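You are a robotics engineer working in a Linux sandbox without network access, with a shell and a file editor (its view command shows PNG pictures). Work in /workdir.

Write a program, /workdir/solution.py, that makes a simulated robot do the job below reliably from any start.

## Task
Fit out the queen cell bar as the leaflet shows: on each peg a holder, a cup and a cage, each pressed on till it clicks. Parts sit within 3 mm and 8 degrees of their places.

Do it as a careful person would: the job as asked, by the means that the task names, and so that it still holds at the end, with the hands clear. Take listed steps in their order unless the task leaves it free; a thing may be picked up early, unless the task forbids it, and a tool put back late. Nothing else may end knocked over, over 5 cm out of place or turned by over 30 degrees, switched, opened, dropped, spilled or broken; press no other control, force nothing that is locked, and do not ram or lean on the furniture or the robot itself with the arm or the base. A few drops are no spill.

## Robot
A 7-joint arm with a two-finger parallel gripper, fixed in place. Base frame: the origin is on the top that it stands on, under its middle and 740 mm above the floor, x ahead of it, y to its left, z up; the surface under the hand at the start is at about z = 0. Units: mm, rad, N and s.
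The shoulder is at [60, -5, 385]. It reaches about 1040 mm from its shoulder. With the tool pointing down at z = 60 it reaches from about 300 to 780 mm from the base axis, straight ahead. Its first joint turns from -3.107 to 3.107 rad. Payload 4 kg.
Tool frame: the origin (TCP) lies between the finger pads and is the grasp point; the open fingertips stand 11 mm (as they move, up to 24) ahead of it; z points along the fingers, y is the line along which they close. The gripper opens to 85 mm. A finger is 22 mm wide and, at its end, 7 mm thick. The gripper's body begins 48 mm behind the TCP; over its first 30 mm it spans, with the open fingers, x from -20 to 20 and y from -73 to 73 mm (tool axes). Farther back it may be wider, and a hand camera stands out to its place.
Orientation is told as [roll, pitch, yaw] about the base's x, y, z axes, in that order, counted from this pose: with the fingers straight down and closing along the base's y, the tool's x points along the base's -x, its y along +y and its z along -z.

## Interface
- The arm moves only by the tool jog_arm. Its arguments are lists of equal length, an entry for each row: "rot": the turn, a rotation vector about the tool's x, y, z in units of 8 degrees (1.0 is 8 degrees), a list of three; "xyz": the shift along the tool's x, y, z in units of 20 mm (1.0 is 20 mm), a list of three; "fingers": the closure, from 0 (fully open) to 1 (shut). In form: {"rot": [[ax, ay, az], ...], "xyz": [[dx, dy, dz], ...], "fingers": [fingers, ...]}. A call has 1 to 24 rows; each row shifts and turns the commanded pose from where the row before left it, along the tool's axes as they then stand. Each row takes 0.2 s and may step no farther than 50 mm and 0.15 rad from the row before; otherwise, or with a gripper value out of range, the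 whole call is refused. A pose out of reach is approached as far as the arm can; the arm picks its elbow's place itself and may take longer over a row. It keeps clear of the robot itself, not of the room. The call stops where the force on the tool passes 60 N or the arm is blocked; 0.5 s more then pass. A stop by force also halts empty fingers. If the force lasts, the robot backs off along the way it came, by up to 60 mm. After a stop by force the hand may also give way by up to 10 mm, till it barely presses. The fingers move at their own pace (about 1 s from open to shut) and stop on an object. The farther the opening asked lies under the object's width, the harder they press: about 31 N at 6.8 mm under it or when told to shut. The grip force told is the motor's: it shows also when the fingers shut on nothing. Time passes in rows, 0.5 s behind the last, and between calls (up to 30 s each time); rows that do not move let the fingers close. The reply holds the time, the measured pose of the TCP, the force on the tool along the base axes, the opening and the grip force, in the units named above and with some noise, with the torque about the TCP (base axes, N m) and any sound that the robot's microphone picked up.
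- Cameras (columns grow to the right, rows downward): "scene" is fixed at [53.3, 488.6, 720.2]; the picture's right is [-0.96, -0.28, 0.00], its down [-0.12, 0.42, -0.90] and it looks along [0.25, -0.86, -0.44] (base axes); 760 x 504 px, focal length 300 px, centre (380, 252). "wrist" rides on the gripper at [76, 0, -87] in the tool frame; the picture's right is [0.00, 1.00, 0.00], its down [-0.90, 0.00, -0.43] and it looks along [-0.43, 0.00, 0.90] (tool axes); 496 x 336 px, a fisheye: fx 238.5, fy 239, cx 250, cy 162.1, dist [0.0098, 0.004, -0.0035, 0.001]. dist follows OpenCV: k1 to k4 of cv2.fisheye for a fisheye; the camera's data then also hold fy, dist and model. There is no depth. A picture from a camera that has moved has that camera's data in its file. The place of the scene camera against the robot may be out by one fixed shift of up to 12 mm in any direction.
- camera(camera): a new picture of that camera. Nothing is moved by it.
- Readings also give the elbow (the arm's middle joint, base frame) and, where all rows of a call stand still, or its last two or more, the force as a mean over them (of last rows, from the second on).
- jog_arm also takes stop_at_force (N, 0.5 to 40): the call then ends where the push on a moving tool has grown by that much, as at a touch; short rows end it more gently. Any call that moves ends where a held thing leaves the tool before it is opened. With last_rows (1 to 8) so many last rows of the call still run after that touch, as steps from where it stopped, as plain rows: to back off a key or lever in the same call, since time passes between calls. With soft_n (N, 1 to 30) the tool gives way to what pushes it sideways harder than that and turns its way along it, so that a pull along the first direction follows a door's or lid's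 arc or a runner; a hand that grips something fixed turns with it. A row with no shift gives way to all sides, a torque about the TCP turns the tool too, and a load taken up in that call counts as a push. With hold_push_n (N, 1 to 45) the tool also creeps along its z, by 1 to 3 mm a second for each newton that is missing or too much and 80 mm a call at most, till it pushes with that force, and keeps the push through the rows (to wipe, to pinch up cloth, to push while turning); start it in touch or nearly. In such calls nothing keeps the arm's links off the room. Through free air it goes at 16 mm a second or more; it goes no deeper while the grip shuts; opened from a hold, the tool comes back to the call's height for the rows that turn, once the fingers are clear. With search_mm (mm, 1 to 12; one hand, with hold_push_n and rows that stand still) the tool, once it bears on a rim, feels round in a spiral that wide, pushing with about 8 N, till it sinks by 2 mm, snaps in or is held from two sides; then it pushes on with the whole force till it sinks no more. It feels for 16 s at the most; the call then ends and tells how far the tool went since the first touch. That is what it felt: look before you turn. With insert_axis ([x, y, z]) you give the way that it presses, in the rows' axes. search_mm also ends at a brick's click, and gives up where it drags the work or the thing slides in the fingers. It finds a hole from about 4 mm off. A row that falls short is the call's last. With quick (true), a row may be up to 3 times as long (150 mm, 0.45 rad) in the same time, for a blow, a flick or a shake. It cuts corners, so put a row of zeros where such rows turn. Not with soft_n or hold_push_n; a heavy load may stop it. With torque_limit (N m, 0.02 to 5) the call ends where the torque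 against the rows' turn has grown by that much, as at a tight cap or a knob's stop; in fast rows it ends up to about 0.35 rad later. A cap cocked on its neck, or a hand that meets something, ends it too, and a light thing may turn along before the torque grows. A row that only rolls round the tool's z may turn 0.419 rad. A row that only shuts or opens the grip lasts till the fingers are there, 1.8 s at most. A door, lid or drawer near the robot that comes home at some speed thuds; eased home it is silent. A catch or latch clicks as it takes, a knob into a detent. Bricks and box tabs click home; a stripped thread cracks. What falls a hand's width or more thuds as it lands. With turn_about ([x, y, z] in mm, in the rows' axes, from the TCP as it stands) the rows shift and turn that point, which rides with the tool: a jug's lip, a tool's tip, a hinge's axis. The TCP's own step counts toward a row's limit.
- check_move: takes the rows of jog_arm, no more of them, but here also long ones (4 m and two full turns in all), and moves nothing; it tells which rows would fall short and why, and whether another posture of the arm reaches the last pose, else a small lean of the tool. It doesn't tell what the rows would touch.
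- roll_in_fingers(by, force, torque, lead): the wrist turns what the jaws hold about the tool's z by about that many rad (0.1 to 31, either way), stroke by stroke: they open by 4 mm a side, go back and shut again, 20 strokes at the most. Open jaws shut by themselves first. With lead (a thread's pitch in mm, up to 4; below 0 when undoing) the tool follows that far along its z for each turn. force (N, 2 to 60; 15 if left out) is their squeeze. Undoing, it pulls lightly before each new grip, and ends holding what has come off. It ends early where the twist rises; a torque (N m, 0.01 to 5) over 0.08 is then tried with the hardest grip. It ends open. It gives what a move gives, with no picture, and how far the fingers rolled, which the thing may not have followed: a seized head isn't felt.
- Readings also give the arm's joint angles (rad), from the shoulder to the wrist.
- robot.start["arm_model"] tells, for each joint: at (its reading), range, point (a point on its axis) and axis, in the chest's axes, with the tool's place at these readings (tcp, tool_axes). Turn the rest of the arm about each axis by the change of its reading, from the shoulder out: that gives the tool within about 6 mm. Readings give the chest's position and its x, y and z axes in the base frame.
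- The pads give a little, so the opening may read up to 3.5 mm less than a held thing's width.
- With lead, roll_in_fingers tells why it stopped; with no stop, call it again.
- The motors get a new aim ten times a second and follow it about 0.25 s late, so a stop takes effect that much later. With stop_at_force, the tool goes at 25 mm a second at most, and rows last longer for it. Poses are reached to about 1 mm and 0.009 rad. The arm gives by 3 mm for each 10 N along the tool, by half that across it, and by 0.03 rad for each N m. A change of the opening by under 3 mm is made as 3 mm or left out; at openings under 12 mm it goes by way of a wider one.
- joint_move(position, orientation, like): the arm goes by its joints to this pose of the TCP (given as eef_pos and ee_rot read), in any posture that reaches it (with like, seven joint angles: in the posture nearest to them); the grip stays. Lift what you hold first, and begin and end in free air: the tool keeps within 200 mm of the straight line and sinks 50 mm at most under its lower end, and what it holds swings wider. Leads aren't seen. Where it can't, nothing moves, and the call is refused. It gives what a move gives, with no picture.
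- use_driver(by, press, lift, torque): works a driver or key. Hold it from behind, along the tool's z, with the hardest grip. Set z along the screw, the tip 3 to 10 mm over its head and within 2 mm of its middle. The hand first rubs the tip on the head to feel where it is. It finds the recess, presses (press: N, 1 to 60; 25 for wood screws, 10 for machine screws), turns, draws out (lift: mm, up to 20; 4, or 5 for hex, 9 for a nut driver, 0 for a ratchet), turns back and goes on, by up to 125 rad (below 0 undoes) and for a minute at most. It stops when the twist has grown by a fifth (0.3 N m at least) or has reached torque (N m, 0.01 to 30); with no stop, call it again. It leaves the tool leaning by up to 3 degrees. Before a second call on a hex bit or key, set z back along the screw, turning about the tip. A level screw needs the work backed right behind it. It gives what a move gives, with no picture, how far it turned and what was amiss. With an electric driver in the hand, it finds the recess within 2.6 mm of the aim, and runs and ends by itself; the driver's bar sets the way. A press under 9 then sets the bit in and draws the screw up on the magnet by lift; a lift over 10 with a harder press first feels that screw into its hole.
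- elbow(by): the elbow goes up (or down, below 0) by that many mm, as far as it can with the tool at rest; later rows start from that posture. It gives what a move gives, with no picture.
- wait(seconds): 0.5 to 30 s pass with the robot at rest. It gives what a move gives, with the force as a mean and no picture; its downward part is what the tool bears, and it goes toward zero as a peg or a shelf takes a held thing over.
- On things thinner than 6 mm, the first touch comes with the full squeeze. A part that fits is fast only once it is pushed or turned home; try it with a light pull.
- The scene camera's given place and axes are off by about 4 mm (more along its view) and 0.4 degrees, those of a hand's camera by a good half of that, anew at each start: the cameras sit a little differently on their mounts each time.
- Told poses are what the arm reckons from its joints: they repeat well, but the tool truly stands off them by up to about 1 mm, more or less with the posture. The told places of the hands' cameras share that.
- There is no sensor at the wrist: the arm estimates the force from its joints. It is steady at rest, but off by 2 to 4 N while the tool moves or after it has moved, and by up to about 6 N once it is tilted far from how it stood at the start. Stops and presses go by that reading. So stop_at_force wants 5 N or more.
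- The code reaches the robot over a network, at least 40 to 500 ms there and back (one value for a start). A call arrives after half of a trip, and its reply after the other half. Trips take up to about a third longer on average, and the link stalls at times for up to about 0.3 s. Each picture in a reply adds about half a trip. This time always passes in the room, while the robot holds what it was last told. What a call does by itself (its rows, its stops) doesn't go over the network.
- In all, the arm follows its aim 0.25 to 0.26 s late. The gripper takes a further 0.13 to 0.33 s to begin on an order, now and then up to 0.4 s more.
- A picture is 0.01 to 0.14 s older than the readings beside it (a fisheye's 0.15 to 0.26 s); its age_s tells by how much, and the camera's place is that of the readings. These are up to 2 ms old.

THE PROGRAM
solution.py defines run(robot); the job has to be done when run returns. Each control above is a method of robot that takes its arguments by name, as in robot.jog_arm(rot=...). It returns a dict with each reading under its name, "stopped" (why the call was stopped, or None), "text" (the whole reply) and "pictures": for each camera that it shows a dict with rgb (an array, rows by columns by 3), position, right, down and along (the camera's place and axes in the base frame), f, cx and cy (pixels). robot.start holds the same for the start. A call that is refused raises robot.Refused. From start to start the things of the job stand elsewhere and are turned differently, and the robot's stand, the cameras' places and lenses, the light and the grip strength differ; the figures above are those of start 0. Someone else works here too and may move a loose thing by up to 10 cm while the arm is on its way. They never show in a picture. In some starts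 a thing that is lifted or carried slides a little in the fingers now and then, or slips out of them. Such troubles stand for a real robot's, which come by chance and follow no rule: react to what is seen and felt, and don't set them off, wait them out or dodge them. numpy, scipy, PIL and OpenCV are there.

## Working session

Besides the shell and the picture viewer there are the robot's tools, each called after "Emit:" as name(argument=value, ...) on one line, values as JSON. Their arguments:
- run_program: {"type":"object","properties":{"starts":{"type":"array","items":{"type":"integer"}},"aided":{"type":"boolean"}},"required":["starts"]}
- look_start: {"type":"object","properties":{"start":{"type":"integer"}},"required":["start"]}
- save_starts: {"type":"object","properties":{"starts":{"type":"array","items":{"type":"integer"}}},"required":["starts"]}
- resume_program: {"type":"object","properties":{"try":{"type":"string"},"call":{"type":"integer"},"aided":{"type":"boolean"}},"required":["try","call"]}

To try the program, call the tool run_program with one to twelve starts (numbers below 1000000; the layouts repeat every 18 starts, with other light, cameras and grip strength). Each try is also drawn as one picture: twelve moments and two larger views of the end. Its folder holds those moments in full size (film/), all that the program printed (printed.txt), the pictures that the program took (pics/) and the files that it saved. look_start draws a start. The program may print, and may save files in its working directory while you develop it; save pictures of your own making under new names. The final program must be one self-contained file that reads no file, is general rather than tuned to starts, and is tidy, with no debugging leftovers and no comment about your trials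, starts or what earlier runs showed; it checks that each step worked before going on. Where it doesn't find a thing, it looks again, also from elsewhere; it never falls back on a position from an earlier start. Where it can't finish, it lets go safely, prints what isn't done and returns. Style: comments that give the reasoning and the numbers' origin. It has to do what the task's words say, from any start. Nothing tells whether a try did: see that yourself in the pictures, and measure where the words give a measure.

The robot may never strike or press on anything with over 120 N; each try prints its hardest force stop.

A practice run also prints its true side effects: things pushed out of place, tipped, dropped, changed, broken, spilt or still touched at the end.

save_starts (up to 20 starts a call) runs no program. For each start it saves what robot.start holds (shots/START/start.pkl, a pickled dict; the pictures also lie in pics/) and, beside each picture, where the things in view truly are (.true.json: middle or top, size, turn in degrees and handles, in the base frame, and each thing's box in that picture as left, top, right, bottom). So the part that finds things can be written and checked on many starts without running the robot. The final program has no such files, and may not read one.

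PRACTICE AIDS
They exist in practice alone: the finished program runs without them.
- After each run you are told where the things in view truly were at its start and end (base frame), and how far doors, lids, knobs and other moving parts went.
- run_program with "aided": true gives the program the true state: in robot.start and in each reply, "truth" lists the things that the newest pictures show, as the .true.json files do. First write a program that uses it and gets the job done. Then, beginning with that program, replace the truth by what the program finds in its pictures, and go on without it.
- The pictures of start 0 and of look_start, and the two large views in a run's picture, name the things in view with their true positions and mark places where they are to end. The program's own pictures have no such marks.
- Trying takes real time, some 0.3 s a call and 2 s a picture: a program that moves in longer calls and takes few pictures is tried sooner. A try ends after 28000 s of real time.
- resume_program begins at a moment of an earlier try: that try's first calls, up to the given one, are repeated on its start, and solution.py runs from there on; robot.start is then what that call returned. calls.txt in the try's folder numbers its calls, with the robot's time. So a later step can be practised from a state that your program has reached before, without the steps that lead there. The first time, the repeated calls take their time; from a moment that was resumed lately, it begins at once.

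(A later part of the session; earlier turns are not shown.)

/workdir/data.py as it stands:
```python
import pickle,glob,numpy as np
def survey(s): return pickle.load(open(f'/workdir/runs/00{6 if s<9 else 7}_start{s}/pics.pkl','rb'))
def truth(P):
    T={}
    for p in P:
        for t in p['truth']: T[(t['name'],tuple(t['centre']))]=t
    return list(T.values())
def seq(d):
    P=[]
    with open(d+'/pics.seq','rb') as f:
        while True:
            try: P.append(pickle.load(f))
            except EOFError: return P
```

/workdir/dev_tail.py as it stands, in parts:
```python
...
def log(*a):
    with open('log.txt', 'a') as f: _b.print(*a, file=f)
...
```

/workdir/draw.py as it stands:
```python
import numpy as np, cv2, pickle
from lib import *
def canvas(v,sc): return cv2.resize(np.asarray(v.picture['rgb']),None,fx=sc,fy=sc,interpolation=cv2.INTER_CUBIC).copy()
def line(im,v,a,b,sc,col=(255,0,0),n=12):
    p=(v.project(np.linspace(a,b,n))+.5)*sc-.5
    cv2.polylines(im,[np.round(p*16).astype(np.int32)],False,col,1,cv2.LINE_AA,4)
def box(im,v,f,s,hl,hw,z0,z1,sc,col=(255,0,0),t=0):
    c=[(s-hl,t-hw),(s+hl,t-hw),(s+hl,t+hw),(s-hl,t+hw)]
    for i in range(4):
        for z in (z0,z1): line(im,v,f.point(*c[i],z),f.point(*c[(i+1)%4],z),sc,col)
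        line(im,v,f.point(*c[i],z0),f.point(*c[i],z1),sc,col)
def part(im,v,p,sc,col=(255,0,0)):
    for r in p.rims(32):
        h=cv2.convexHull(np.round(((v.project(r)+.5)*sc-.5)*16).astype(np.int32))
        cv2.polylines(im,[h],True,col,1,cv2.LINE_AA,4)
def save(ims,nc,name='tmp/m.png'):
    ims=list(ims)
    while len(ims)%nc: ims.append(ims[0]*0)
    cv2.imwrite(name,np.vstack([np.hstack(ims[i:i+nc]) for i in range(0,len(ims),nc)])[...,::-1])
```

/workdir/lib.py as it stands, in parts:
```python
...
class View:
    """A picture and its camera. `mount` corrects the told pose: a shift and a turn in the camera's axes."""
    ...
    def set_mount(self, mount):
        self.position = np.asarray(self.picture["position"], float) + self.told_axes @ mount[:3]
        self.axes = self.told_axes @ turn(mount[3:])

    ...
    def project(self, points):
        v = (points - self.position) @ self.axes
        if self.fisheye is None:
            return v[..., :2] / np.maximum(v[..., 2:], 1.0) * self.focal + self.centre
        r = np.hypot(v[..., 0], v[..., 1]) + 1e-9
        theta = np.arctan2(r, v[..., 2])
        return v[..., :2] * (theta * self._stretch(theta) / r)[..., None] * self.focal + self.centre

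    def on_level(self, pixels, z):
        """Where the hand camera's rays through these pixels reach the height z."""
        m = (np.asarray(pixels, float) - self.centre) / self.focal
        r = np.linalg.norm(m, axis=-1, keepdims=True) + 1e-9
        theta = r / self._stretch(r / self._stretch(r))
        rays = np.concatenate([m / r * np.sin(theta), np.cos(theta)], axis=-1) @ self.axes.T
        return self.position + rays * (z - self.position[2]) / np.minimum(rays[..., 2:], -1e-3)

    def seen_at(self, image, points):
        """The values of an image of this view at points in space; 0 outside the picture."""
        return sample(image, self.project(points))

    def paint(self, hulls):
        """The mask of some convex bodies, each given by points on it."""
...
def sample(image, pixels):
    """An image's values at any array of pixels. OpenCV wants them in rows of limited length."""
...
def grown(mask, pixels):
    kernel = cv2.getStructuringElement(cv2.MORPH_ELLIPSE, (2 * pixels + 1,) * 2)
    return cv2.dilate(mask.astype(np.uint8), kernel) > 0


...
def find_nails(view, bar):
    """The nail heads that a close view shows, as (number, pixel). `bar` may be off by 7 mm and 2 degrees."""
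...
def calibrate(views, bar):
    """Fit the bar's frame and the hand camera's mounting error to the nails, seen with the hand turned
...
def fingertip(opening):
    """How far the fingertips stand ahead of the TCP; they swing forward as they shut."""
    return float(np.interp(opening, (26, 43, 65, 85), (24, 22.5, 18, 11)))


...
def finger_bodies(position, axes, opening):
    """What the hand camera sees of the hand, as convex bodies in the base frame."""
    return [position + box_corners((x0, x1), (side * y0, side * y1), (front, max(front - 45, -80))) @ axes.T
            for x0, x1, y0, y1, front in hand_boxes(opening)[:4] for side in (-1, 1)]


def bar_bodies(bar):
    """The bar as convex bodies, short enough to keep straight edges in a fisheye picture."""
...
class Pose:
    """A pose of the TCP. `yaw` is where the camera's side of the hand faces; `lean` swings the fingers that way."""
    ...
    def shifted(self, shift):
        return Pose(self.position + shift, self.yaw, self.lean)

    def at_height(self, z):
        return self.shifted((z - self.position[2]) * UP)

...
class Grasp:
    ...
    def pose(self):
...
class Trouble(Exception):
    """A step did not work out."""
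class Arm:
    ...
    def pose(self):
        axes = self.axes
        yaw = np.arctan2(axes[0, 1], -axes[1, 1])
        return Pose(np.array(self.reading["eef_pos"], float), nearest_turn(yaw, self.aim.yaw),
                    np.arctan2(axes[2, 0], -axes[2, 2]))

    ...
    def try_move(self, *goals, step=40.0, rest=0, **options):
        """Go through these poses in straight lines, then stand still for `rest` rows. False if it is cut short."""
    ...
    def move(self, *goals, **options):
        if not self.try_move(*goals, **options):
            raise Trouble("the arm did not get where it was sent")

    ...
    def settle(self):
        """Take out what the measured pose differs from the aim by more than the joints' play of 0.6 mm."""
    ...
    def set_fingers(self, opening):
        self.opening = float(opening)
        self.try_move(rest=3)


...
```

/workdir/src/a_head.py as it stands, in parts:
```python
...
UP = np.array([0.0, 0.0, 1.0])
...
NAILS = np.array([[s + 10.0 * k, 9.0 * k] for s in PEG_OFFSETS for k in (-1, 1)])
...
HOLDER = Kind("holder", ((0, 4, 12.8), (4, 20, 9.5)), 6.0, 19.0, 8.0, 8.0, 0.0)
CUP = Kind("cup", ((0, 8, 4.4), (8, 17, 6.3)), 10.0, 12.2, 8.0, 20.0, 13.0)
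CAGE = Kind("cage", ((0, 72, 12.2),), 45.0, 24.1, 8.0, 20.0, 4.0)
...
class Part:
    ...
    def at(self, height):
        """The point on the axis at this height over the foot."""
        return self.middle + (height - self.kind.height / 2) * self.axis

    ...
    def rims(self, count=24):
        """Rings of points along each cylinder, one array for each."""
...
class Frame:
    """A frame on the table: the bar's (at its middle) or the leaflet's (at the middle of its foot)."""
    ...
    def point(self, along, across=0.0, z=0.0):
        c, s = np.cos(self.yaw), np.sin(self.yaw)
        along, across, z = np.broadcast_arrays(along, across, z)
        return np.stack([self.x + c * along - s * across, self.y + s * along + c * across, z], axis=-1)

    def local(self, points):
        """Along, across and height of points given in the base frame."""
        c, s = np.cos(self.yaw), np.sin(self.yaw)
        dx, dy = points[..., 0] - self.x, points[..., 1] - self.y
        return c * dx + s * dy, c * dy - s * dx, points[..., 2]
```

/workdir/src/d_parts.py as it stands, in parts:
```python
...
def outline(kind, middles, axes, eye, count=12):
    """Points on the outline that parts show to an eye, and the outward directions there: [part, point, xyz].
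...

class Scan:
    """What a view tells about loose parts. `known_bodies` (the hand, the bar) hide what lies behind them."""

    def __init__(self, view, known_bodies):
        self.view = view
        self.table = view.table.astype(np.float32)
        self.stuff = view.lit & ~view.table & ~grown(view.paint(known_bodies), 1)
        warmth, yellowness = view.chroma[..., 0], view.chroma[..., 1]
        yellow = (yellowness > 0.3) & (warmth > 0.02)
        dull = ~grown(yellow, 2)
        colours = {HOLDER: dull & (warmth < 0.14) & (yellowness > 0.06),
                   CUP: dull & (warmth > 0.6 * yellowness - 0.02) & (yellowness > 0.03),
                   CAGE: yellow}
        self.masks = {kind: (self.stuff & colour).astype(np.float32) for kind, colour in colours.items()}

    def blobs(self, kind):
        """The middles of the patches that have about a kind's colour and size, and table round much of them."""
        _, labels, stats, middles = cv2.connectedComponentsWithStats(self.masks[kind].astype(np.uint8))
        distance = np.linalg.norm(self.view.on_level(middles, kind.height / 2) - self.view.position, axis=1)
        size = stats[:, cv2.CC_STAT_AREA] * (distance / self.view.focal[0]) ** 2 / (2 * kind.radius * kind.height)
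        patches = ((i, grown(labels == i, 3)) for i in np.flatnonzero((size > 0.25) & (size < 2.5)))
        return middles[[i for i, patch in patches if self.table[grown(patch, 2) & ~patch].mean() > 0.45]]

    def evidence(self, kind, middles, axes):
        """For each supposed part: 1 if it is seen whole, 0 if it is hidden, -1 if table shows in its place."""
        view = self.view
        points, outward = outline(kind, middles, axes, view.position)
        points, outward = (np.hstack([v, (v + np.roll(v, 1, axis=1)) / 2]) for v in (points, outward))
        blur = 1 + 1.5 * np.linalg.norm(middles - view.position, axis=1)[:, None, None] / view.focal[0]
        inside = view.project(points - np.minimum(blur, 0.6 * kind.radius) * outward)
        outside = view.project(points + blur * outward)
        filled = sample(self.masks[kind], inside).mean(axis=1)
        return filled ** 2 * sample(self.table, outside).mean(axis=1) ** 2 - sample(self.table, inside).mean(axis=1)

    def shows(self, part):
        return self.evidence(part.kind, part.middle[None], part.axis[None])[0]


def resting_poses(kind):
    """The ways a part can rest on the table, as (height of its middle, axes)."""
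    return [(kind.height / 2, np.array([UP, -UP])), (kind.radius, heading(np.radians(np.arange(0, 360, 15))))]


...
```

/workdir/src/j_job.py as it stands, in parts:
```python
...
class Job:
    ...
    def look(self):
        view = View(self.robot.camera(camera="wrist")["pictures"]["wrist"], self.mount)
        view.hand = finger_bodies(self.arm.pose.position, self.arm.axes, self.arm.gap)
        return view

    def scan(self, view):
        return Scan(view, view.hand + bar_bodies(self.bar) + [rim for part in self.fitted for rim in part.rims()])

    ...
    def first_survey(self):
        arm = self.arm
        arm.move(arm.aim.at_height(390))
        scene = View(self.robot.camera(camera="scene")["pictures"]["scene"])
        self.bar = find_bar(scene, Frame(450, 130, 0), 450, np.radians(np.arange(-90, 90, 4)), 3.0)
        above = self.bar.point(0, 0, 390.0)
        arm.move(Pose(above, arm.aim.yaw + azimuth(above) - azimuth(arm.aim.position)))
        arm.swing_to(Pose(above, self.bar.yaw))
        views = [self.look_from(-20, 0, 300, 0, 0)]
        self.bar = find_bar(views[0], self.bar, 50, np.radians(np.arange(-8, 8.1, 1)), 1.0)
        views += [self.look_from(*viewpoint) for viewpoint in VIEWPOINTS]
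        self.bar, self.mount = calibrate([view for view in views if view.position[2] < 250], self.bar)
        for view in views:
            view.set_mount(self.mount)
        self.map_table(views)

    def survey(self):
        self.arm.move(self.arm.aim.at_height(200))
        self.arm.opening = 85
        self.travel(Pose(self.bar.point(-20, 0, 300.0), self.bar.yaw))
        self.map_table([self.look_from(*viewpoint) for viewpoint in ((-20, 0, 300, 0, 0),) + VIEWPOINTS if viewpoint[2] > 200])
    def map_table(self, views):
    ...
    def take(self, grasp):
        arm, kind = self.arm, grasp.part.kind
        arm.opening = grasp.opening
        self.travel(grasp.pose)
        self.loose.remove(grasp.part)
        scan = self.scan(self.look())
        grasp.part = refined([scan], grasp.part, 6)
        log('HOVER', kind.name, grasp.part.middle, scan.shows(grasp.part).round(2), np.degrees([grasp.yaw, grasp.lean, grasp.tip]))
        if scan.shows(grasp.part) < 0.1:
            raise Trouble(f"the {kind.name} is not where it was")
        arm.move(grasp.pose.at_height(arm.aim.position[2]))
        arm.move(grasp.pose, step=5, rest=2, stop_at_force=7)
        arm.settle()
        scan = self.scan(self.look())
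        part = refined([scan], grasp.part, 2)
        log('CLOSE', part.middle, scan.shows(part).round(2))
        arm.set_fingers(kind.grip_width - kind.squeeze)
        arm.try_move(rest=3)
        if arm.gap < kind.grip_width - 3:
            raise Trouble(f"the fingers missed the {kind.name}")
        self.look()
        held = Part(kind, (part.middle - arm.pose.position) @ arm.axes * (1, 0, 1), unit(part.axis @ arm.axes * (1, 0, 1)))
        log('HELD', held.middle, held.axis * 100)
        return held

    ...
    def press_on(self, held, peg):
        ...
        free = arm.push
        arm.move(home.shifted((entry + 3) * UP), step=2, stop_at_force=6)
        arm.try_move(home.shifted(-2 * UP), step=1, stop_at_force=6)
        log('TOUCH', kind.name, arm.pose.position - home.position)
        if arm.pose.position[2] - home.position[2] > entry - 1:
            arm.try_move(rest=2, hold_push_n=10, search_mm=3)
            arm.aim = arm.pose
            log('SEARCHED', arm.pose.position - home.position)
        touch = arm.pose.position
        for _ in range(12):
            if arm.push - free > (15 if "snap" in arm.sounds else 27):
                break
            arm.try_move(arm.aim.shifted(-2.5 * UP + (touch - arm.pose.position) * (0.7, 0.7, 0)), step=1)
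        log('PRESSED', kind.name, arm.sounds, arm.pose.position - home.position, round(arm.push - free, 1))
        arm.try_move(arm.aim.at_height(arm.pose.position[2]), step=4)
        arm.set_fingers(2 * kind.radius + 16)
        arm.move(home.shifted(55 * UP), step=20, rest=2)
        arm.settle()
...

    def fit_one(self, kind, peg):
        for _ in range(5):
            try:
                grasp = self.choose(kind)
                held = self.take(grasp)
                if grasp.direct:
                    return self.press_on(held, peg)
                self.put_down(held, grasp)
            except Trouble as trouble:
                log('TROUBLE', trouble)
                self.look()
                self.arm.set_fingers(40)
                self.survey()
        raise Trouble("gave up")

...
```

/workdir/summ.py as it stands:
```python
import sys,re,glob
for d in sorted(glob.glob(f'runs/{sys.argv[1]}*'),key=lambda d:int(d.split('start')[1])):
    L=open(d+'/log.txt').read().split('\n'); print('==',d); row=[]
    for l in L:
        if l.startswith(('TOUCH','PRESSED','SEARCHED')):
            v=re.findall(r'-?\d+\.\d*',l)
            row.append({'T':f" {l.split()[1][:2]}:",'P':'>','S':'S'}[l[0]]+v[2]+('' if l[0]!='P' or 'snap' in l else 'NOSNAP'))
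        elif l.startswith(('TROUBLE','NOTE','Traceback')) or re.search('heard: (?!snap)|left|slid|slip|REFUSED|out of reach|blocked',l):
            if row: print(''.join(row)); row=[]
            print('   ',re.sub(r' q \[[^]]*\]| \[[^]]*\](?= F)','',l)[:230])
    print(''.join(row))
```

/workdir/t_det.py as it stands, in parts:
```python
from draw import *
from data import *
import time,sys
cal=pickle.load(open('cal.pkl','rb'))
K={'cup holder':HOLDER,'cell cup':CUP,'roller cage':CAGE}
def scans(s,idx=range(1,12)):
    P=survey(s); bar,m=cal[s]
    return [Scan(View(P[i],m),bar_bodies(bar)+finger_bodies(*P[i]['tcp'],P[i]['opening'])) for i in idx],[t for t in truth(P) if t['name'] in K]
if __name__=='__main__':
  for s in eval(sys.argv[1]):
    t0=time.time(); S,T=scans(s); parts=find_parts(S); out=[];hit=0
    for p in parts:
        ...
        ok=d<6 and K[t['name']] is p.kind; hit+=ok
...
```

```bash
cd /workdir; cat > t_y.py <<'E'
from draw import *
from data import *
import re,sys,glob
np.set_printoptions(precision=2,suppress=True,linewidth=200)
def load(d):
    P=seq(d); l=[l for l in open(d+'/log.txt') if l.startswith('MAP')][0]
    b=Frame(*map(float,re.findall(r'float64\(([^)]*)\)',l)[:3]))
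    return P,b
def lateral(V,P):
    free=np.max([v.table for v in V],0); v=V[0]; p,R=P[1]['tcp']
    y,z=np.meshgrid(np.arange(-48,48.01,.1),np.arange(-15,5,.2))
    m=v.seen_at(free,p+np.dstack([y*0-11,y,z])@R.T)
    return (m*y).sum()/m.sum(), m.sum(1).mean()*.1
if __name__=='__main__':
  for d in sorted(glob.glob('runs/010*')+glob.glob('runs/009*')):
    P,b=load(d); V=[View(p) for p in P[1:12]]
    b,m=calibrate([v for v in V if v.position[2]<250],b)
    for v in V: v.set_mount(m)
    print(d,'lateral',np.array(lateral(V,P)))
    for k,p in enumerate([p for p in P if 'press_on' in p['who']][0:8:2]):
        v=View(p,m); N=find_nails(v,b)
        print('  ',k,[(n,(np.array(b.local(v.on_level(px,36)))[:2]-NAILS[n]).round(1).tolist()) for n,px in N if n//2 in (k,k+1)])
E
python t_y.py
```

```text
runs/009_start1 lateral [-0.38 86.97]
   0 [(1, [-0.3, 0.2]), (2, [-0.2, -0.0]), (3, [-0.1, -0.1])]
   1 [(2, [1.3, 1.2]), (3, [-0.1, 0.1]), (4, [0.0, -0.3]), (5, [-0.0, -0.1])]
   2 [(4, [-1.6, 2.6]), (5, [-0.2, 0.3]), (6, [0.0, -0.0]), (7, [-0.1, 0.1])]
   3 [(6, [10.0, 2.8]), (7, [7.5, 3.7])]
runs/010_start0 lateral [-0.24 87.22]
   0 [(0, [-1.0, -2.1]), (1, [-0.4, 0.0]), (2, [-0.1, -0.1]), (3, [-0.0, 0.1])]
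   1 [(3, [-0.3, -0.0]), (4, [-0.2, -0.1]), (5, [-0.2, -0.0])]
   2 [(5, [-0.2, 0.1]), (6, [0.1, 0.0]), (7, [0.0, -0.1])]
   3 [(7, [-0.4, 0.0])]
runs/010_start2 lateral [ 0.91 88.1 ]
   0 [(1, [0.3, 0.2]), (2, [0.3, 0.1]), (3, [0.2, 0.0])]
   1 [(3, [0.2, 0.1]), (4, [0.3, -0.1]), (5, [0.4, -0.2])]
   2 [(5, [-0.0, -0.3]), (6, [0.3, -0.3]), (7, [0.3, -0.4])]
   3 [(7, [0.0, -0.2])]
runs/010_start3 lateral [ 0.09 86.83]
   0 [(1, [-0.1, -0.2]), (2, [-0.2, -0.4]), (3, [-0.1, -0.5])]
   1 [(3, [0.2, -0.0]), (4, [0.1, -0.2]), (5, [0.1, -0.2])]
   2 [(4, [-0.2, -1.4]), (5, [-0.3, 0.1]), (6, [-0.1, 0.1]), (7, [-0.1, 0.2])]
   3 [(7, [-0.4, 0.2])]
runs/010_start4 lateral [-0.33 87.6 ]
   0 [(0, [1.6, 1.8]), (1, [0.2, 0.1]), (2, [0.3, -0.1]), (3, [0.4, 0.1])]
   1 [(2, [-0.5, -1.6]), (3, [0.2, -0.0]), (4, [0.3, -0.1]), (5, [0.1, -0.2])]
   2 [(5, [0.1, -0.2]), (6, [0.3, -0.2]), (7, [0.2, -0.1])]
   3 [(7, [0.1, -0.5])]
runs/010_start5 lateral [-0.34 87.19]
   0 [(1, [-0.5, -0.0]), (2, [-0.2, -0.1]), (3, [-0.3, 0.0])]
   1 [(3, [-0.6, -0.0]), (4, [-0.3, -0.1]), (5, [-0.3, -0.1])]
   2 [(5, [-0.1, 0.3]), (6, [-0.2, 0.1]), (7, [-0.1, 0.1])]
   3 [(7, [5.5, 2.9])]
runs/010_start6 lateral [ 0.56 87.36]
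   0 [(0, [-0.3, -2.6]), (1, [0.1, 0.0]), (2, [0.0, -0.2]), (3, [0.1, 0.0])]
   1 [(3, [0.0, -0.1]), (4, [-0.0, -0.2]), (5, [0.1, -0.2])]
   2 [(5, [-0.1, -0.0]), (6, [-0.1, -0.1]), (7, [-0.0, -0.2])]
   3 [(7, [6.1, 2.2])]
```

```bash
cd /workdir && python - <<'E'
s=open('/workdir/src/d_parts.py').read()
i=s.index('class Scan:'); j=s.index('def resting_poses')
s=s[:i]+'''class Scan:
    """What a view tells about loose parts. The hand, the bar and the fitted parts are painted out."""

    def __init__(self, view, bar, fitted):
        self.view = view
        self.table = view.table.astype(np.float32)
        mounted = grown(view.paint([rim for part in fitted for rim in part.rims()]), 3)
        known = mounted | grown(view.paint(finger_bodies(*view.hand) + bar_bodies(bar)), 1)
        self.stuff = view.lit & ~view.table & ~known
        # Chroma as measured: cages (0.2, 0.4 to 0.7), holders (0.06, 0.17), cups (0.2, 0.2), the board the same.
        warmth, yellowness = view.chroma[..., 0], view.chroma[..., 1]
        yellow = view.lit & (yellowness > 0.3) & (warmth > 0.02) & (warmth < 0.75 * yellowness)
        dull = self.stuff & ~grown(yellow, 2)
        self.masks = {HOLDER: np.float32(dull & (warmth < 0.14) & (yellowness > 0.06)),
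                      CUP: np.float32(dull & (warmth > 0.6 * yellowness - 0.02) & (yellowness > 0.03)),
                      CAGE: np.float32(yellow & ~mounted)}
        # Yellow stands out against anything; the dull colours count only against the table and known things.
        plain = np.float32(np.maximum(self.table, 0.7 * (known | yellow)))
        self.grounds = {HOLDER: plain, CUP: plain, CAGE: np.maximum(self.table, 0.8 - self.masks[CAGE])}

    def blobs(self, kind):
        """The middles of the patches that have about a kind's colour and size, and table round much of them."""
        _, labels, stats, middles = cv2.connectedComponentsWithStats(self.masks[kind].astype(np.uint8))
        distance = np.linalg.norm(self.view.on_level(middles, kind.height / 2) - self.view.position, axis=1)
        size = stats[:, cv2.CC_STAT_AREA] * (distance / self.view.focal[0]) ** 2 / (2 * kind.radius * kind.height)
        patches = ((i, grown(labels == i, 3)) for i in np.flatnonzero((size > 0.25) & (size < 2.5)))
        return middles[[i for i, patch in patches if self.table[grown(patch, 2) & ~patch].mean() > 0.4]]

    def evidence(self, kind, middles, axes):
        """For each supposed part: 1 if it is seen whole, 0 if it is hidden, -1 if table shows in its place."""
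        view = self.view
        points, outward = outline(kind, middles, axes, view.position)
        points, outward = (np.hstack([v, (v + np.roll(v, 1, axis=1)) / 2]) for v in (points, outward))
        blur = 1 + 1.5 * np.linalg.norm(middles - view.position, axis=1)[:, None, None] / view.focal[0]
        inside = view.project(points - np.minimum(blur, 0.6 * kind.radius) * outward)
        filled = sample(self.masks[kind], inside).mean(axis=1)
        framed = sample(self.grounds[kind], view.project(points + blur * outward)).mean(axis=1)
        return (filled * framed) ** 2 - sample(self.table, inside).mean(axis=1)

    def shows(self, part):
        return self.evidence(part.kind, part.middle[None], part.axis[None])[0]


'''+s[j:]
open('/workdir/src/d_parts.py','w').write(s)

s=open('/workdir/src/c_bar.py').read()
s+='''

def finger_middle(views):
    """Where along the tool's y the gap between the open fingers appears. Its edges are the pads' far edges."""
    position, axes, _ = views[0].hand
    y, z = np.meshgrid(np.arange(-48, 48.01, 0.1), np.arange(-15, 5, 0.2))
    gap = views[0].seen_at(np.any([view.table for view in views], axis=0),
                           position + np.dstack([np.full_like(y, -11), y, z]) @ axes.T)
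    return float(np.sum(gap * y) / np.sum(gap))
'''
open('/workdir/src/c_bar.py','w').write(s)

s=open('/workdir/src/j_job.py').read()
s=s.replace("view.hand = finger_bodies(self.arm.pose.position, self.arm.axes, self.arm.gap)","view.hand = (self.arm.pose.position, self.arm.axes, self.arm.gap)")
s=s.replace("Scan(view, view.hand + bar_bodies(self.bar) + [rim for part in self.fitted for rim in part.rims()])","Scan(view, self.bar, self.fitted)")
s=s.replace('''            view.set_mount(self.mount)
        self.map_table(views)
''','''            view.set_mount(self.mount)
        self.map_table(views)
        off = finger_middle(views)
        log('LATERAL', off)
        self.mount[0] -= off
        self.bar = Frame(*self.bar.point(0, off)[:2], self.bar.yaw)
''')
s=s.replace("if scan.shows(grasp.part) < 0.1:","if scan.shows(grasp.part) < -0.15:")
s=s.replace('''        arm.set_fingers(kind.grip_width - kind.squeeze)
''','''        if scan.shows(part) < -0.15:
            raise Trouble(f"the {kind.name} is not between the fingers")
        arm.set_fingers(0)
''')
i=s.index('        touch = arm.pose.position\n'); j=s.index('    def fit_one')
s=s[:i]+'''        self.press(free, home.position[2] - 1.5)
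        log('PRESSED', kind.name, arm.sounds, arm.pose.position - home.position, round(arm.push - free, 1))
        arm.set_fingers(2 * kind.radius + 16)
        top = Pose(seat.at(kind.height + fingertip(0)), self.bar.yaw)
        arm.move(top.shifted(10 * UP), step=20, rest=1)
        if True:
            arm.set_fingers(0)
            arm.settle()
            free = arm.push
            arm.try_move(top.shifted(-4 * UP), step=1, stop_at_force=6)
            log('THUMB0', arm.pose.position - top.position)
            self.press(free, top.position[2] - 3)
            log('THUMB', kind.name, arm.sounds, arm.pose.position - top.position)
            arm.move(top.shifted(10 * UP), step=5)
        arm.opening = 50
        arm.move(top.shifted(40 * UP), step=20, rest=2)
        self.look()
        self.fitted.append(seat)

    def press(self, free, lowest):
        arm = self.arm
        aim, touch = arm.aim, arm.pose.position
        for _ in range(12):
            snapped = arm.sounds.count("snap") > arm.sounds.count("pop")
            if arm.push - free > (15 if snapped else 28) or arm.pose.position[2] < lowest:
                break
            arm.try_move(arm.aim.shifted(-2.5 * UP + (touch - arm.pose.position) * (0.7, 0.7, 0)), step=1)
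        arm.try_move(aim.at_height(arm.pose.position[2] - 1.5), step=3)

'''+s[j:]
open('/workdir/src/j_job.py','w').write(s)
s=open('summ.py').read()
s=s.replace("        elif l.startswith(('TROUBLE'","        elif l.startswith('THUMB '): row.append('/T'+re.findall(r'-?\\d+\\.\\d*',l)[2]+('' if l.count('snap')>l.count('pop') else 'STILL-NOSNAP'))\n        elif l.startswith(('TROUBLE'").replace("'NOSNAP'))","'n'))",1)
open('summ.py','w').write(s)
s=open('t_det.py').read()
s=s.replace("[Scan(View(P[i],m),bar_bodies(bar)+finger_bodies(*P[i]['tcp'],P[i]['opening'])) for i in idx]","[Scan(view(P[i],m),bar,[]) for i in idx]")
open('t_det.py','w').write(s)
open('draw.py','a').write('''def view(p,m):
    v=View(p,m); v.hand=(*p['tcp'],p['opening']); return v
''')
E
./build.sh dev; export OMP_NUM_THREADS=1; (python t_det.py 'range(9)' > tmp/a.txt & python t_det.py 'range(9,18)' > tmp/b.txt; wait; cat tmp/a.txt tmp/b.txt | cut -d' ' -f1-4,13-)
```

```text
0 12 12 2s ca4.4/1 ca4.3/1 ho3.0/1 ca1.8/1 cu0.6L FALSE[ 122. -200.] cu0.6L FALSE[ 916. -210.]
1 12 12 2s cu4.7/2 ho4.2/1 ca3.6/2 cu3.2/1 ca0.6L FALSE[114. -34.] cu0.5L FALSE[ 114. -252.] cu0.4 FALSE[ 382. -226.]
2 12 12 2s cu5.5/0 ca4.9/0 ho4.1/0 ca3.7/1 cu0.7L FALSE[  82. -294.] cu0.5L FALSE[ 866. -310.] cu0.4L FALSE[  68. -300.]
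3 12 12 2s cu6.3/1 ho6.1/2 ho5.8/1 ca5.2/1
4 12 12 2s cu5.7/0 cu5.5/2 ho5.4/2 ca4.2/4 ho0.6L FALSE[ 924. -260.] ho0.3L FALSE[478. 362.]
5 12 12 2s ca4.7/1 cu4.2/1 ca3.7/1 ho3.0/0 cu0.6L FALSE[ 124. -148.] cu0.5L FALSE[ 922. -158.]
6 12 12 2s ca5.0/1 ho4.1/0 cu4.1/1 ho2.5/2 cu0.9L FALSE[ 284. -206.] cu0.6L FALSE[  82. -196.]
7 12 12 2s ca4.8/1 cu4.7/2 ca3.4/3 ca3.2/1 cu0.6L FALSE[ 128. -248.]
8 12 12 2s cu4.9/1 ho4.6/1 cu3.6/2 cu3.0/1 ho0.6L FALSE[ 362. -220.] cu0.4L FALSE[ 130. -246.]
9 12 12 2s ho4.9/2 cu4.6/1 ho3.4/1 cu2.3/2 cu0.5L FALSE[ 510. -106.] cu0.5L FALSE[ 124. -148.] ho0.4L FALSE[ 924. -164.]
10 12 12 2s ho5.0/2 ca4.6/0 ca4.4/1 ho4.0/1 cu0.6L FALSE[ 932. -260.] cu0.4L FALSE[ 122. -248.]
11 12 12 2s cu5.4/1 cu5.0/1 ca4.9/0 ca4.1/2 cu0.7L FALSE[  68. -252.] cu0.4L FALSE[ 870. -260.] cu0.3L FALSE[  54. -256.]
12 12 12 2s cu4.0/1 ho4.0/1 ho3.8/1 ca2.5/4 cu0.6L FALSE[ 298. -130.] cu0.5L FALSE[866. 430.] cu0.4 FALSE[ 302. -116.] ho0.4L FALSE[884. 438.]
13 12 12 2s ho5.8/1 ca5.4/2 ca3.7/2 cu3.7/0 cu0.6L FALSE[  78. -148.] cu0.4L FALSE[ 500. -100.] cu0.3L FALSE[ 876. -162.]
14 12 12 2s ho4.8/1 ho4.1/1 ca4.0/0 ca3.5/1 cu0.6L FALSE[ 130. -144.] cu0.5L FALSE[ 114. -150.]
15 12 12 2s ca6.0/2 ho5.7/1 cu5.1/2 cu3.1/4 ca0.6L FALSE[130.  64.] cu0.4L FALSE[ 298. -190.]
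16 12 12 2s cu5.7/1 ca5.3/1 ca5.1/2 cu2.9/1 cu0.8L FALSE[  84. -194.] cu0.6V FALSE[648. -96.] cu0.5L FALSE[ 878. -214.] cu0.4 FALSE[ 868. -208.] cu0.3L FALSE[  66. -202.]
17 12 12 2s ho4.9/1 cu4.8/1 ca3.4/1 ca2.3/4 cu0.8L FALSE[ 132. -144.] cu0.5L FALSE[ 118. -150.] ho0.5L FALSE[ 936. -168.]
```

Emit:
run_program(starts=[2,7,8,9,10,11], aided=true)

```text
start 2: the program ran to its end; ended at 713 s after 429 calls; force stops 0; side effects: none; picture: runs/011_start2/film.png
truly, at the start (base frame, mm): cup holder middle [473.0, 85.0, 10.0], turned -118.0 degrees; cell cup middle [396.0, 25.0, 9.0], turned -126.0 degrees; roller cage middle [372.0, -162.0, 36.0], turned -167.0 degrees; cup holder middle [487.0, -172.0, 10.0], turned -55.0 degrees; cell cup middle [766.0, -54.0, 9.0], turned 133.0 degrees; roller cage middle [249.0, -59.0, 36.0], turned 129.0 degrees; cup holder middle [666.0, -174.0, 10.0], turned 152.0 degrees; cell cup middle [490.0, 19.0, 9.0], turned -16.0 degrees; roller cage middle [563.0, -83.0, 36.0], turned -171.0 degrees; cup holder middle [655.0, -12.0, 10.0], turned 113.0 degrees; cell cup middle [540.0, 82.0, 9.0], turned 45.0 degrees; roller cage middle [164.0, -41.0, 36.0], turned 114.0 degrees; cell bar leaflet middle [508.0, -352.0, 133.0], turned -179.0 degrees; grafting tool middle [49.0, -310.0, 4.0], turned -156.0 degrees
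truly, at the end (base frame, mm): roller cage middle [369.0, -35.0, 76.0], turned -145.0 degrees; roller cage middle [477.0, -35.0, 76.0], turned 148.0 degrees; roller cage middle [423.0, -35.0, 76.0], turned -62.0 degrees; roller cage middle [531.0, -35.0, 76.0], turned -164.0 degrees; cell bar leaflet middle [508.0, -352.0, 133.0], turned -179.0 degrees

start 7: the program ran to its end; ended at 715 s after 475 calls; force stops 0; side effects: none; picture: runs/011_start7/film.png
truly, at the start (base frame, mm): cup holder middle [495.0, -163.0, 10.0], turned -73.0 degrees; cell cup middle [627.0, 73.0, 9.0], turned 139.0 degrees; roller cage middle [199.0, 22.0, 36.0], turned 9.0 degrees; cup holder middle [484.0, 106.0, 10.0], turned -165.0 degrees; cell cup middle [788.0, -6.0, 9.0], turned 162.0 degrees; roller cage middle [345.0, 207.0, 36.0], turned 48.0 degrees; cup holder middle [636.0, -94.0, 10.0], turned -133.0 degrees; cell cup middle [450.0, -130.0, 9.0], turned -43.0 degrees; roller cage middle [415.0, 149.0, 36.0], turned 161.0 degrees; cup holder middle [773.0, 106.0, 10.0], turned 95.0 degrees; cell cup middle [541.0, -132.0, 9.0], turned -176.0 degrees; roller cage middle [262.0, 13.0, 36.0], turned -105.0 degrees; cell bar leaflet middle [562.0, -317.0, 133.0], turned 176.0 degrees
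truly, at the end (base frame, mm): roller cage middle [581.0, 15.0, 76.0], turned 62.0 degrees; roller cage middle [473.0, 15.0, 76.0], turned 13.0 degrees; roller cage middle [419.0, 15.0, 76.0], turned 139.0 degrees; roller cage middle [527.0, 15.0, 76.0], turned -128.0 degrees; cell bar leaflet middle [562.0, -317.0, 133.0], turned 176.0 degrees

start 8: the program ran to its end; ended at 655 s after 446 calls; force stops 0; side effects: none; picture: runs/011_start8/film.png
truly, at the start (base frame, mm): cup holder middle [549.0, -100.0, 10.0], turned -21.0 degrees; cell cup middle [753.0, -72.0, 9.0], turned -164.0 degrees; roller cage middle [303.0, -3.0, 36.0], turned 166.0 degrees; cup holder middle [492.0, -49.0, 10.0], turned 112.0 degrees; cell cup middle [501.0, -164.0, 9.0], turned -96.0 degrees; roller cage middle [441.0, 128.0, 36.0], turned 106.0 degrees; cup holder middle [581.0, 120.0, 10.0], turned 39.0 degrees; cell cup middle [291.0, -44.0, 9.0], turned 176.0 degrees; roller cage middle [483.0, -118.0, 36.0], turned -178.0 degrees; cup holder middle [574.0, -171.0, 10.0], turned -18.0 degrees; cell cup middle [207.0, -140.0, 9.0], turned -131.0 degrees; roller cage middle [370.0, 63.0, 36.0], turned -67.0 degrees; cell bar leaflet middle [553.0, -306.0, 133.0], turned -178.0 degrees
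truly, at the end (base frame, mm): roller cage middle [581.0, 15.0, 76.0], turned -173.0 degrees; roller cage middle [473.0, 15.0, 76.0], turned 87.0 degrees; roller cage middle [419.0, 15.0, 76.0], turned -162.0 degrees; roller cage middle [527.0, 15.0, 76.0], turned -158.0 degrees; cell bar leaflet middle [553.0, -306.0, 133.0], turned -178.0 degrees

start 9: the program ran to its end; ended at 762 s after 482 calls; force stops 0; side effects: none; picture: runs/011_start9/film.png
truly, at the start (base frame, mm): cell cup middle [657.0, 78.0, 9.0], turned 127.0 degrees; roller cage middle [524.0, 66.0, 36.0], turned -77.0 degrees; cup holder middle [695.0, -38.0, 10.0], turned -64.0 degrees; cell cup middle [380.0, 219.0, 9.0], turned -146.0 degrees; roller cage middle [317.0, 169.0, 36.0], turned -113.0 degrees; cup holder middle [490.0, 269.0, 10.0], turned 5.0 degrees; cell cup middle [664.0, 181.0, 9.0], turned 82.0 degrees; roller cage middle [408.0, 33.0, 36.0], turned 157.0 degrees; cup holder middle [841.0, 164.0, 10.0], turned 17.0 degrees; cell cup middle [362.0, 5.0, 9.0], turned -165.0 degrees; roller cage middle [466.0, 189.0, 36.0], turned 97.0 degrees
truly, at the end (base frame, mm): roller cage middle [581.0, 115.0, 76.0], turned -164.0 degrees; roller cage middle [527.0, 115.0, 76.0], turned -147.0 degrees; roller cage middle [419.0, 115.0, 76.0], turned 152.0 degrees; roller cage middle [473.0, 115.0, 76.0], turned 71.0 degrees; cell bar leaflet middle [452.0, -192.0, 133.0], turned 174.0 degrees

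start 10: the program ran to its end; ended at 700 s after 455 calls; force stops 0; side effects: none; picture: runs/011_start10/film.png
truly, at the start (base frame, mm): cup holder middle [661.0, -17.0, 10.0], turned 138.0 degrees; cell cup middle [330.0, 24.0, 9.0], turned -122.0 degrees; roller cage middle [346.0, -153.0, 36.0], turned -54.0 degrees; cup holder middle [729.0, 9.0, 10.0], turned -148.0 degrees; cell cup middle [530.0, 111.0, 9.0], turned -38.0 degrees; roller cage middle [426.0, -116.0, 36.0], turned 58.0 degrees; cup holder middle [672.0, 69.0, 10.0], turned 17.0 degrees; cell cup middle [413.0, -26.0, 9.0], turned -56.0 degrees; roller cage middle [596.0, -62.0, 36.0], turned -17.0 degrees; cup holder middle [770.0, -86.0, 10.0], turned -179.0 degrees; cell cup middle [444.0, 188.0, 9.0], turned -150.0 degrees; roller cage middle [496.0, -40.0, 36.0], turned -79.0 degrees
truly, at the end (base frame, mm): roller cage middle [527.0, 15.0, 76.0], turned -25.0 degrees; roller cage middle [473.0, 15.0, 76.0], turned 74.0 degrees; roller cage middle [419.0, 15.0, 76.0], turned -11.0 degrees; roller cage middle [581.0, 15.0, 76.0], turned 7.0 degrees; cell bar leaflet middle [579.0, -304.0, 133.0], turned 176.0 degrees

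start 11: the program ran to its end; ended at 745 s after 425 calls; force stops 0; side effects: none; picture: runs/011_start11/film.png
truly, at the start (base frame, mm): cup holder middle [584.0, -38.0, 10.0], turned 100.0 degrees; cell cup middle [571.0, -96.0, 9.0], turned -145.0 degrees; roller cage middle [410.0, -44.0, 36.0], turned -92.0 degrees; cup holder middle [516.0, -121.0, 10.0], turned 103.0 degrees; cell cup middle [334.0, 75.0, 9.0], turned 157.0 degrees; roller cage middle [503.0, 88.0, 36.0], turned 50.0 degrees; cup holder middle [452.0, -125.0, 10.0], turned 160.0 degrees; cell cup middle [268.0, -2.0, 9.0], turned -145.0 degrees; roller cage middle [377.0, 79.0, 36.0], turned -4.0 degrees; cup holder middle [444.0, 107.0, 10.0], turned -91.0 degrees; cell cup middle [665.0, -101.0, 9.0], turned -9.0 degrees; roller cage middle [358.0, -39.0, 36.0], turned -34.0 degrees; cell bar leaflet middle [423.0, -272.0, 133.0], turned -180.0 degrees; grafting tool middle [49.0, -260.0, 4.0], turned -156.0 degrees
truly, at the end (base frame, mm): roller cage middle [477.0, 15.0, 76.0], turned -34.0 degrees; roller cage middle [423.0, 15.0, 76.0], turned 38.0 degrees; roller cage middle [369.0, 15.0, 76.0], turned -19.0 degrees; roller cage middle [531.0, 15.0, 76.0], turned 54.0 degrees; cell bar leaflet middle [423.0, -272.0, 133.0], turned -180.0 degrees
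```

```bash
cd /workdir; python summ.py 011; grep -h LATERAL runs/011*/log.txt; ./L 011_start2 150 190
```

```text
== runs/011_start2
 ho:5.5>-1.4/T-0.2 ho:5.8>-0.9/T-0.1 ho:8.6S2.1>0.3/T-0.1 ho:5.9>-2.1/T0. cu:1.5>0./T-0.2 cu:1.3>-1.6/T0.1 cu:1.1>-1.5/T0.1 cu:0.7>-2.3/T-0.1 ca:1.2>-0.1/T0. ca:1.4>0./T-0.1 ca:1.3>0./T0.1 ca:1.2>-0.2/T0.
== runs/011_start7
 ho:6.3>0.2/T-0.4 ho:6.4>0.1/T-0.3
    TROUBLE the holder is not between the fingers
 ho:8.5S1.2>0.5/T-0.5 ho:6.3>0.5/T-0.2 cu:1.1>-0.2/T-0.4 cu:4.9>0./T-0.4 cu:1.2>0./T-0.3 cu:3.9>-0.3/T0.2 ca:1.3>-0.1/T-0.2 ca:1.2>0./T-0.2 ca:1.1>0./T-0.3 ca:1.1>-0.4/T-0.1
== runs/011_start8
 ho:5.9>-1.8/T0.1 ho:5.8>-0.1/T0.5 ho:6.>-1.8/T0.5 ho:6.9>-0.4/T0.3 cu:1.>-1.5/T0.3 cu:1.2>-0.9/T0.2 cu:4.8>-1.4/T0.3 cu:1.5>-0.7/T0.6 ca:1.3>-0.1/T0.3 ca:1.1>-0.1/T0.6 ca:1.4>0.2/T0.4 ca:1.5>-0.1/T0.5
== runs/011_start9
 ho:8.6S4.3>0.5/T-0.5
    TROUBLE the holder is not between the fingers
 ho:6.2>0.1/T-0.4 ho:6.1>-0.1/T-0.3 ho:6.4>-0.1/T-0.5 cu:1.3>0.2/T-0.4 cu:1.3>0.2/T-0.2 cu:1.2>-0.5/T-0.3 cu:6.>-0.5/T0. ca:1.3>0./T-0.4 ca:1.2>-0.4/T-0.1 ca:1.2>0./T-0.2 ca:1.>-0.2/T-0.4
== runs/011_start10
 ho:5.6>-0.3/T-0.3 ho:6.1>-0./T-0.2 ho:6.3>0.2/T-0.1 ho:6.2>-0./T-0.2 cu:1.2>0.1/T-0.4
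    TROUBLE the cup is not between the fingers
 cu:1.4>0./T-0.4 cu:1.5>-0.3/T-0.2 cu:1.>-0.3/T-0.3 ca:1.3>-0./T-0.3 ca:1.>-0.2/T-0.3 ca:1.2>-0.3/T-0.4 ca:1.1>-0.1/T-0.3
== runs/011_start11
 ho:5.9>-0.1/T-0.1 ho:6.2>0.2/T-0.2 ho:6.6>0.6/T-0.2
    TROUBLE the holder is not between the fingers
 ho:6.1>-0.1/T-0.2 cu:1.>-0.4/T-0.3 cu:1.4>0.1/T-0.3 cu:1.3>-0.2/T-0.3 cu:1.3>-0.3/T-0.3 ca:1.4>0.2/T-0.3 ca:1.3>0./T-0.2 ca:1.1>0./T-0.2 ca:1.>-0.3/T-0.3
LATERAL -0.827079383036385
LATERAL -0.4686356172427612
LATERAL 0.689294815031732
LATERAL 0.304649916563122
LATERAL -0.47594951177067174
LATERAL 0.8065861950348593
150 press_on>settle 2 t256 [531.7, -33.9, 90.9] [0.003, -0.002, -3.136] F [-1.8, -0.4, 0.8] o 0.0 14.8 
151 press_on>settle 2 t257 [531.1, -35.2, 90.0] [-0.002, -0.002, 3.14] F [-1.3, 0.2, 0.7] o 0.0 15.3 
152 press_on 15 t261 [531.2, -34.2, 80.0] [-0.002, -0.004, 3.142] F [-2.2, 0.4, 1.4] o 0.0 17.9 stopped in row 14: TOUCH
THUMB0 [-0.1  0.2  0. ]
153 press_on>press 3 t262 [531.4, -34.2, 80.0] [-0.002, -0.002, 3.142] F [-3.3, 0.5, 5.4] o 0.0 17.6 
154 press_on>press 3 t263 [531.4, -34.1, 79.9] [0.0, -0.002, 3.142] F [-5.1, 0.6, 11.6] o 0.0 18.1 
155 press_on>press 3 t265 [531.5, -34.1, 79.9] [0.0, -0.004, 3.142] F [-6.4, 0.7, 15.8] o 0.0 18.1 
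156 press_on>press 2 t266 [531.5, -34.2, 80.0] [-0.002, -0.004, 3.142] F [-2.6, 0.5, 3.5] o 0.0 17.9 
THUMB holder snap [0.2 0.2 0. ]
157 press_on 3 t267 [530.9, -34.4, 90.6] [-0.002, -0.002, 3.14] F [-0.2, 1.5, -0.8] o 0.0 14.5 
158 press_on 4 t269 [531.3, -34.9, 120.8] [0.0, -0.002, 3.142] F [-0.3, 0.7, 0.0] o 49.9 0.0 
159 press_on>look PIC 31 [('cup holder', [531.0, -35.0, 46.0], 0, [36.0, 56.0])]
160 take>travel 9 t272 [765.7, -54.7, 108.0] [-0.002, -0.004, 3.061] F [-0.3, -0.5, 0.9] o 24.8 0.1 
161 take>look PIC 32 [('cell cup', [766.0, -54.0, 9.0], 0, [0.0, 17.0])]
HOVER cup [765.3 -53.5   8.5] 0.96 [-4.4  0.   0. ]
162 take 1 t274 [765.8, -54.6, 108.1] [-0.002, -0.004, 3.06] F [-0.1, 0.0, 1.1] o 24.8 0.1 
163 take 17 t278 [765.0, -54.8, 34.5] [-0.002, -0.004, 3.06] F [-0.8, 0.1, 0.6] o 24.8 0.1 
164 take>settle 2 t279 [765.3, -53.6, 33.7] [-0.002, -0.002, 3.066] F [-0.9, 0.8, -0.3] o 24.8 0.0 
165 take>look PIC 33 [('cell cup', [766.0, -54.0, 9.0], 0, [0.0, 17.0])]
CLOSE [765.5 -54.1   8.5] 0.79
166 take>set_fingers 3 t281 [765.4, -53.6, 34.0] [0.0, -0.002, 3.066] F [-0.9, 0.8, -0.3] o 12.0 27.5 
167 take 3 t283 [765.4, -53.6, 34.0] [0.0, -0.002, 3.066] F [-1.0, 0.8, -0.2] o 12.0 27.9 
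168 take>look PIC 34 [('cell cup', [766.0, -54.0, 9.0], 0, [0.0, 17.0])]
HELD [ 0.2  0.  25.5] [  -0.2    0.  -100. ]
169 press_on>travel 22 t288 [368.8, -34.9, 118.1] [-0.002, 0.0, -3.136] F [-1.0, 1.8, 0.7] o 12.0 27.5 
170 press_on 3 t289 [368.3, -34.4, 99.6] [-0.004, 0.0, -3.136] F [-1.0, 1.5, 1.6] o 12.0 27.3 
171 press_on>settle 2 t291 [369.9, -35.2, 100.0] [0.005, 0.002, 3.138] F [-1.0, 1.0, 1.1] o 12.0 27.4 
172 press_on>look PIC 35 [('cell cup', [370.0, -36.0, 74.0], 0, [66.0, 83.0]), ('cup holder', [369.0, -35.0, 46.0], 0, [36.0, 56.0])]
173 press_on 4 t292 [369.3, -35.2, 92.8] [0.005, 0.002, 3.138] F [-1.9, 1.2, 0.8] o 12.0 28.0 
174 press_on 13 t296 [369.2, -34.9, 84.5] [0.005, 0.002, 3.138] F [-2.1, 1.2, 0.5] o 12.0 27.2 stopped in row 13: TOUCH
TOUCH cup [ 0.1 -0.1  1.5]
175 press_on>press 3 t297 [369.3, -34.9, 84.4] [0.005, 0.002, 3.138] F [-2.6, 1.4, 5.2] o 12.0 27.7 
176 press_on>press 3 t299 [369.3, -34.8, 84.2] [0.007, 0.004, 3.138] F [-3.7, 1.5, 13.2] o 12.0 28.0 
177 press_on>press 3 t300 [369.1, -34.7, 82.9] [0.005, 0.003, 3.138] F [-3.8, 1.8, 16.2] o 12.0 27.7 heard: snap
178 press_on>press 2 t301 [369.2, -34.7, 83.0] [0.005, 0.003, 3.138] F [-2.3, 1.4, 5.7] o 12.0 27.8 
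PRESSED cup snap [0.1 0.1 0. ] 4.6
179 press_on>set_fingers 3 t303 [369.1, -34.7, 83.0] [0.005, 0.003, 3.136] F [-1.6, 1.2, -0.2] o 28.8 0.3 
180 press_on 2 t304 [369.4, -34.8, 100.5] [0.005, 0.003, 3.136] F [-1.8, 0.5, -0.4] o 28.8 0.1 
181 press_on>set_fingers 3 t306 [369.4, -34.8, 100.3] [0.005, 0.003, -3.138] F [-2.0, 0.4, 0.0] o 0.0 22.0 
182 press_on 15 t310 [369.6, -35.0, 90.0] [0.005, 0.003, -3.138] F [-0.4, 2.0, 2.1] o 0.0 17.4 stopped in row 15: TOUCH
THUMB0 [ 0.3 -0.2  0. ]
183 press_on>press 3 t311 [369.7, -35.0, 89.9] [0.005, 0.003, -3.138] F [-1.0, 2.0, 6.7] o 0.0 18.3 
184 press_on>press 3 t313 [369.8, -35.0, 89.7] [0.007, 0.003, -3.136] F [-2.2, 2.1, 14.8] o 0.0 17.9 
185 press_on>press 3 t314 [369.9, -35.1, 89.5] [0.007, 0.003, -3.136] F [-2.9, 2.0, 20.1] o 0.0 18.1 
186 press_on>press 2 t315 [369.8, -35.0, 89.8] [0.005, 0.004, -3.138] F [-1.3, 2.1, 7.4] o 0.0 17.8 
THUMB cup snap [ 0.5 -0.2 -0.2]
187 press_on 3 t316 [369.3, -35.2, 99.9] [0.005, 0.004, -3.138] F [-1.6, 1.2, 1.3] o 0.0 22.2 
188 press_on 4 t318 [370.0, -34.9, 130.1] [0.0, 0.005, -3.138] F [-1.4, 2.2, -0.1] o 49.9 0.1 
189 press_on>look PIC 36 [('cell cup', [369.0, -35.0, 58.0], 0, [49.0, 66.0]), ('cup holder', [369.0, -35.0, 46.0], 0, [36.0, 56.0])]
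190 take>travel 9 t322 [540.7, 82.5, 107.7] [0.0, 0.0, -2.976] F [0.3, 0.9, -0.3] o 24.8 0.1 
```

```bash
cd /workdir && grep -h MAP runs/01[01]_start2/log.txt | cut -c1-160 | uniq; python - <<'E'
from draw import *
from data import *
np.set_printoptions(precision=2,suppress=True,linewidth=200)
for d in ('010_start2','011_start2','011_start8','011_start11'):
    P=seq('runs/'+d); T=[]
    for p in P[1:]:
        v=View(p); t,R=p['tcp']
        T.append(np.r_[(v.position-t)@R,Rotation.from_matrix(R.T@v.axes).as_euler('xyz')*1000])
    T=np.array(T); print(d,np.median(T,0),T.std(0)); print((T-np.median(T,0))[:11,:3].T)
print({k:v for k,v in p.items() if k not in('rgb','truth')})
E
```

```text
MAP Frame(x=np.float64(450.38189046540015), y=np.float64(-35.25318140104405), yaw=np.float64(0.004638083216936187)) [ 0.1 -0.4 -0.9] [ 0.3  6.6 -2.9] [('holder'
MAP Frame(x=np.float64(450.38189046540015), y=np.float64(-35.25318140104405), yaw=np.float64(0.004638083216936187)) [ 0.1 -0.4 -0.9] [ 0.3  6.6 -2.9] [('cage', 
MAP Frame(x=np.float64(450.3015720555383), y=np.float64(-35.27799710949363), yaw=np.float64(0.002323929264905008)) [ 0.4 -0.3 -0.8] [ 0.8  4.9 -1. ] [('holder',
010_start2 [  76.02    0.26  -86.85 -445.25    0.55 1572.16] [0.33 0.34 0.16 0.81 0.85 0.63]
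[[ 0.33  0.33  0.08 -0.02 -0.1   0.03 -0.04 -0.05 -0.62 -0.62 -0.62]
 [ 0.18 -0.15 -0.57 -0.67 -0.47 -0.03 -0.19  0.11  0.31  0.31  0.31]
 [-0.05  0.06 -0.05 -0.05 -0.02  0.02 -0.1   0.2  -0.25 -0.05 -0.05]]
011_start2 [  76.06    0.32  -86.9  -445.11    0.67 1572.05] [0.23 0.29 0.16 0.7  0.68 0.61]
[[-0.1  -0.16 -0.41  0.12 -0.26 -0.04 -0.01 -0.01 -0.56 -0.76 -0.66]
 [-0.1   0.03 -0.85 -0.48 -0.38 -0.12 -0.2   0.    0.16  0.14  0.14]
 [-0.1   0.1   0.1   0.05 -0.    0.09  0.    0.2  -0.1   0.1   0.  ]]
011_start8 [  75.23   -0.08  -86.78 -445.4    -0.13 1571.98] [0.27 0.38 0.15 0.74 0.71 0.63]
[[-0.11 -0.05  0.24  0.26  0.34 -0.02 -0.25  0.05  0.47  0.27  0.47]
 [-0.01  0.16  0.69  0.68  0.68 -0.15  0.13  0.23 -0.59 -0.39 -0.09]
 [-0.2   0.03  0.2   0.05  0.2  -0.34  0.13  0.03 -0.12 -0.22 -0.32]]
011_start11 [  75.46   -0.22  -86.85 -444.31   -0.66 1570.99] [0.24 0.27 0.18 0.81 0.69 0.64]
[[ 0.09 -0.21 -0.2  -0.1  -0.3   0.14  0.01 -0.09  0.47  0.66  0.76]
 [-0.01 -0.26  0.51  0.41  0.71  0.03  0.17 -0.03  0.15  0.    0.  ]
 [-0.15 -0.25 -0.02 -0.02 -0.22 -0.12  0.1   0.    0.1  -0.1  -0.1 ]]
{'position': array([606.1,  14.2, 263.2]), 'right': array([ 0., -1., -0.]), 'down': array([-0.9 , -0.01,  0.43]), 'along': array([-0.43,  0.  , -0.9 ]), 'f': 238.5, 'cx': 250.0, 'cy': 162.1, 'fy': 239.0, 'dist': array([ 0.01,  0.  , -0.  ,  0.  ]), 'model': 'fisheye', 'age_s': 0.229, 'tcp': (array([530.8,  14.2, 176.1]), array([[ 1.,  0.,  0.],
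       [ 0., -1.,  0.],
       [ 0., -0., -1.]])), 'opening': 49.5, 'who': 'press_on>look', 'call': 424}
```

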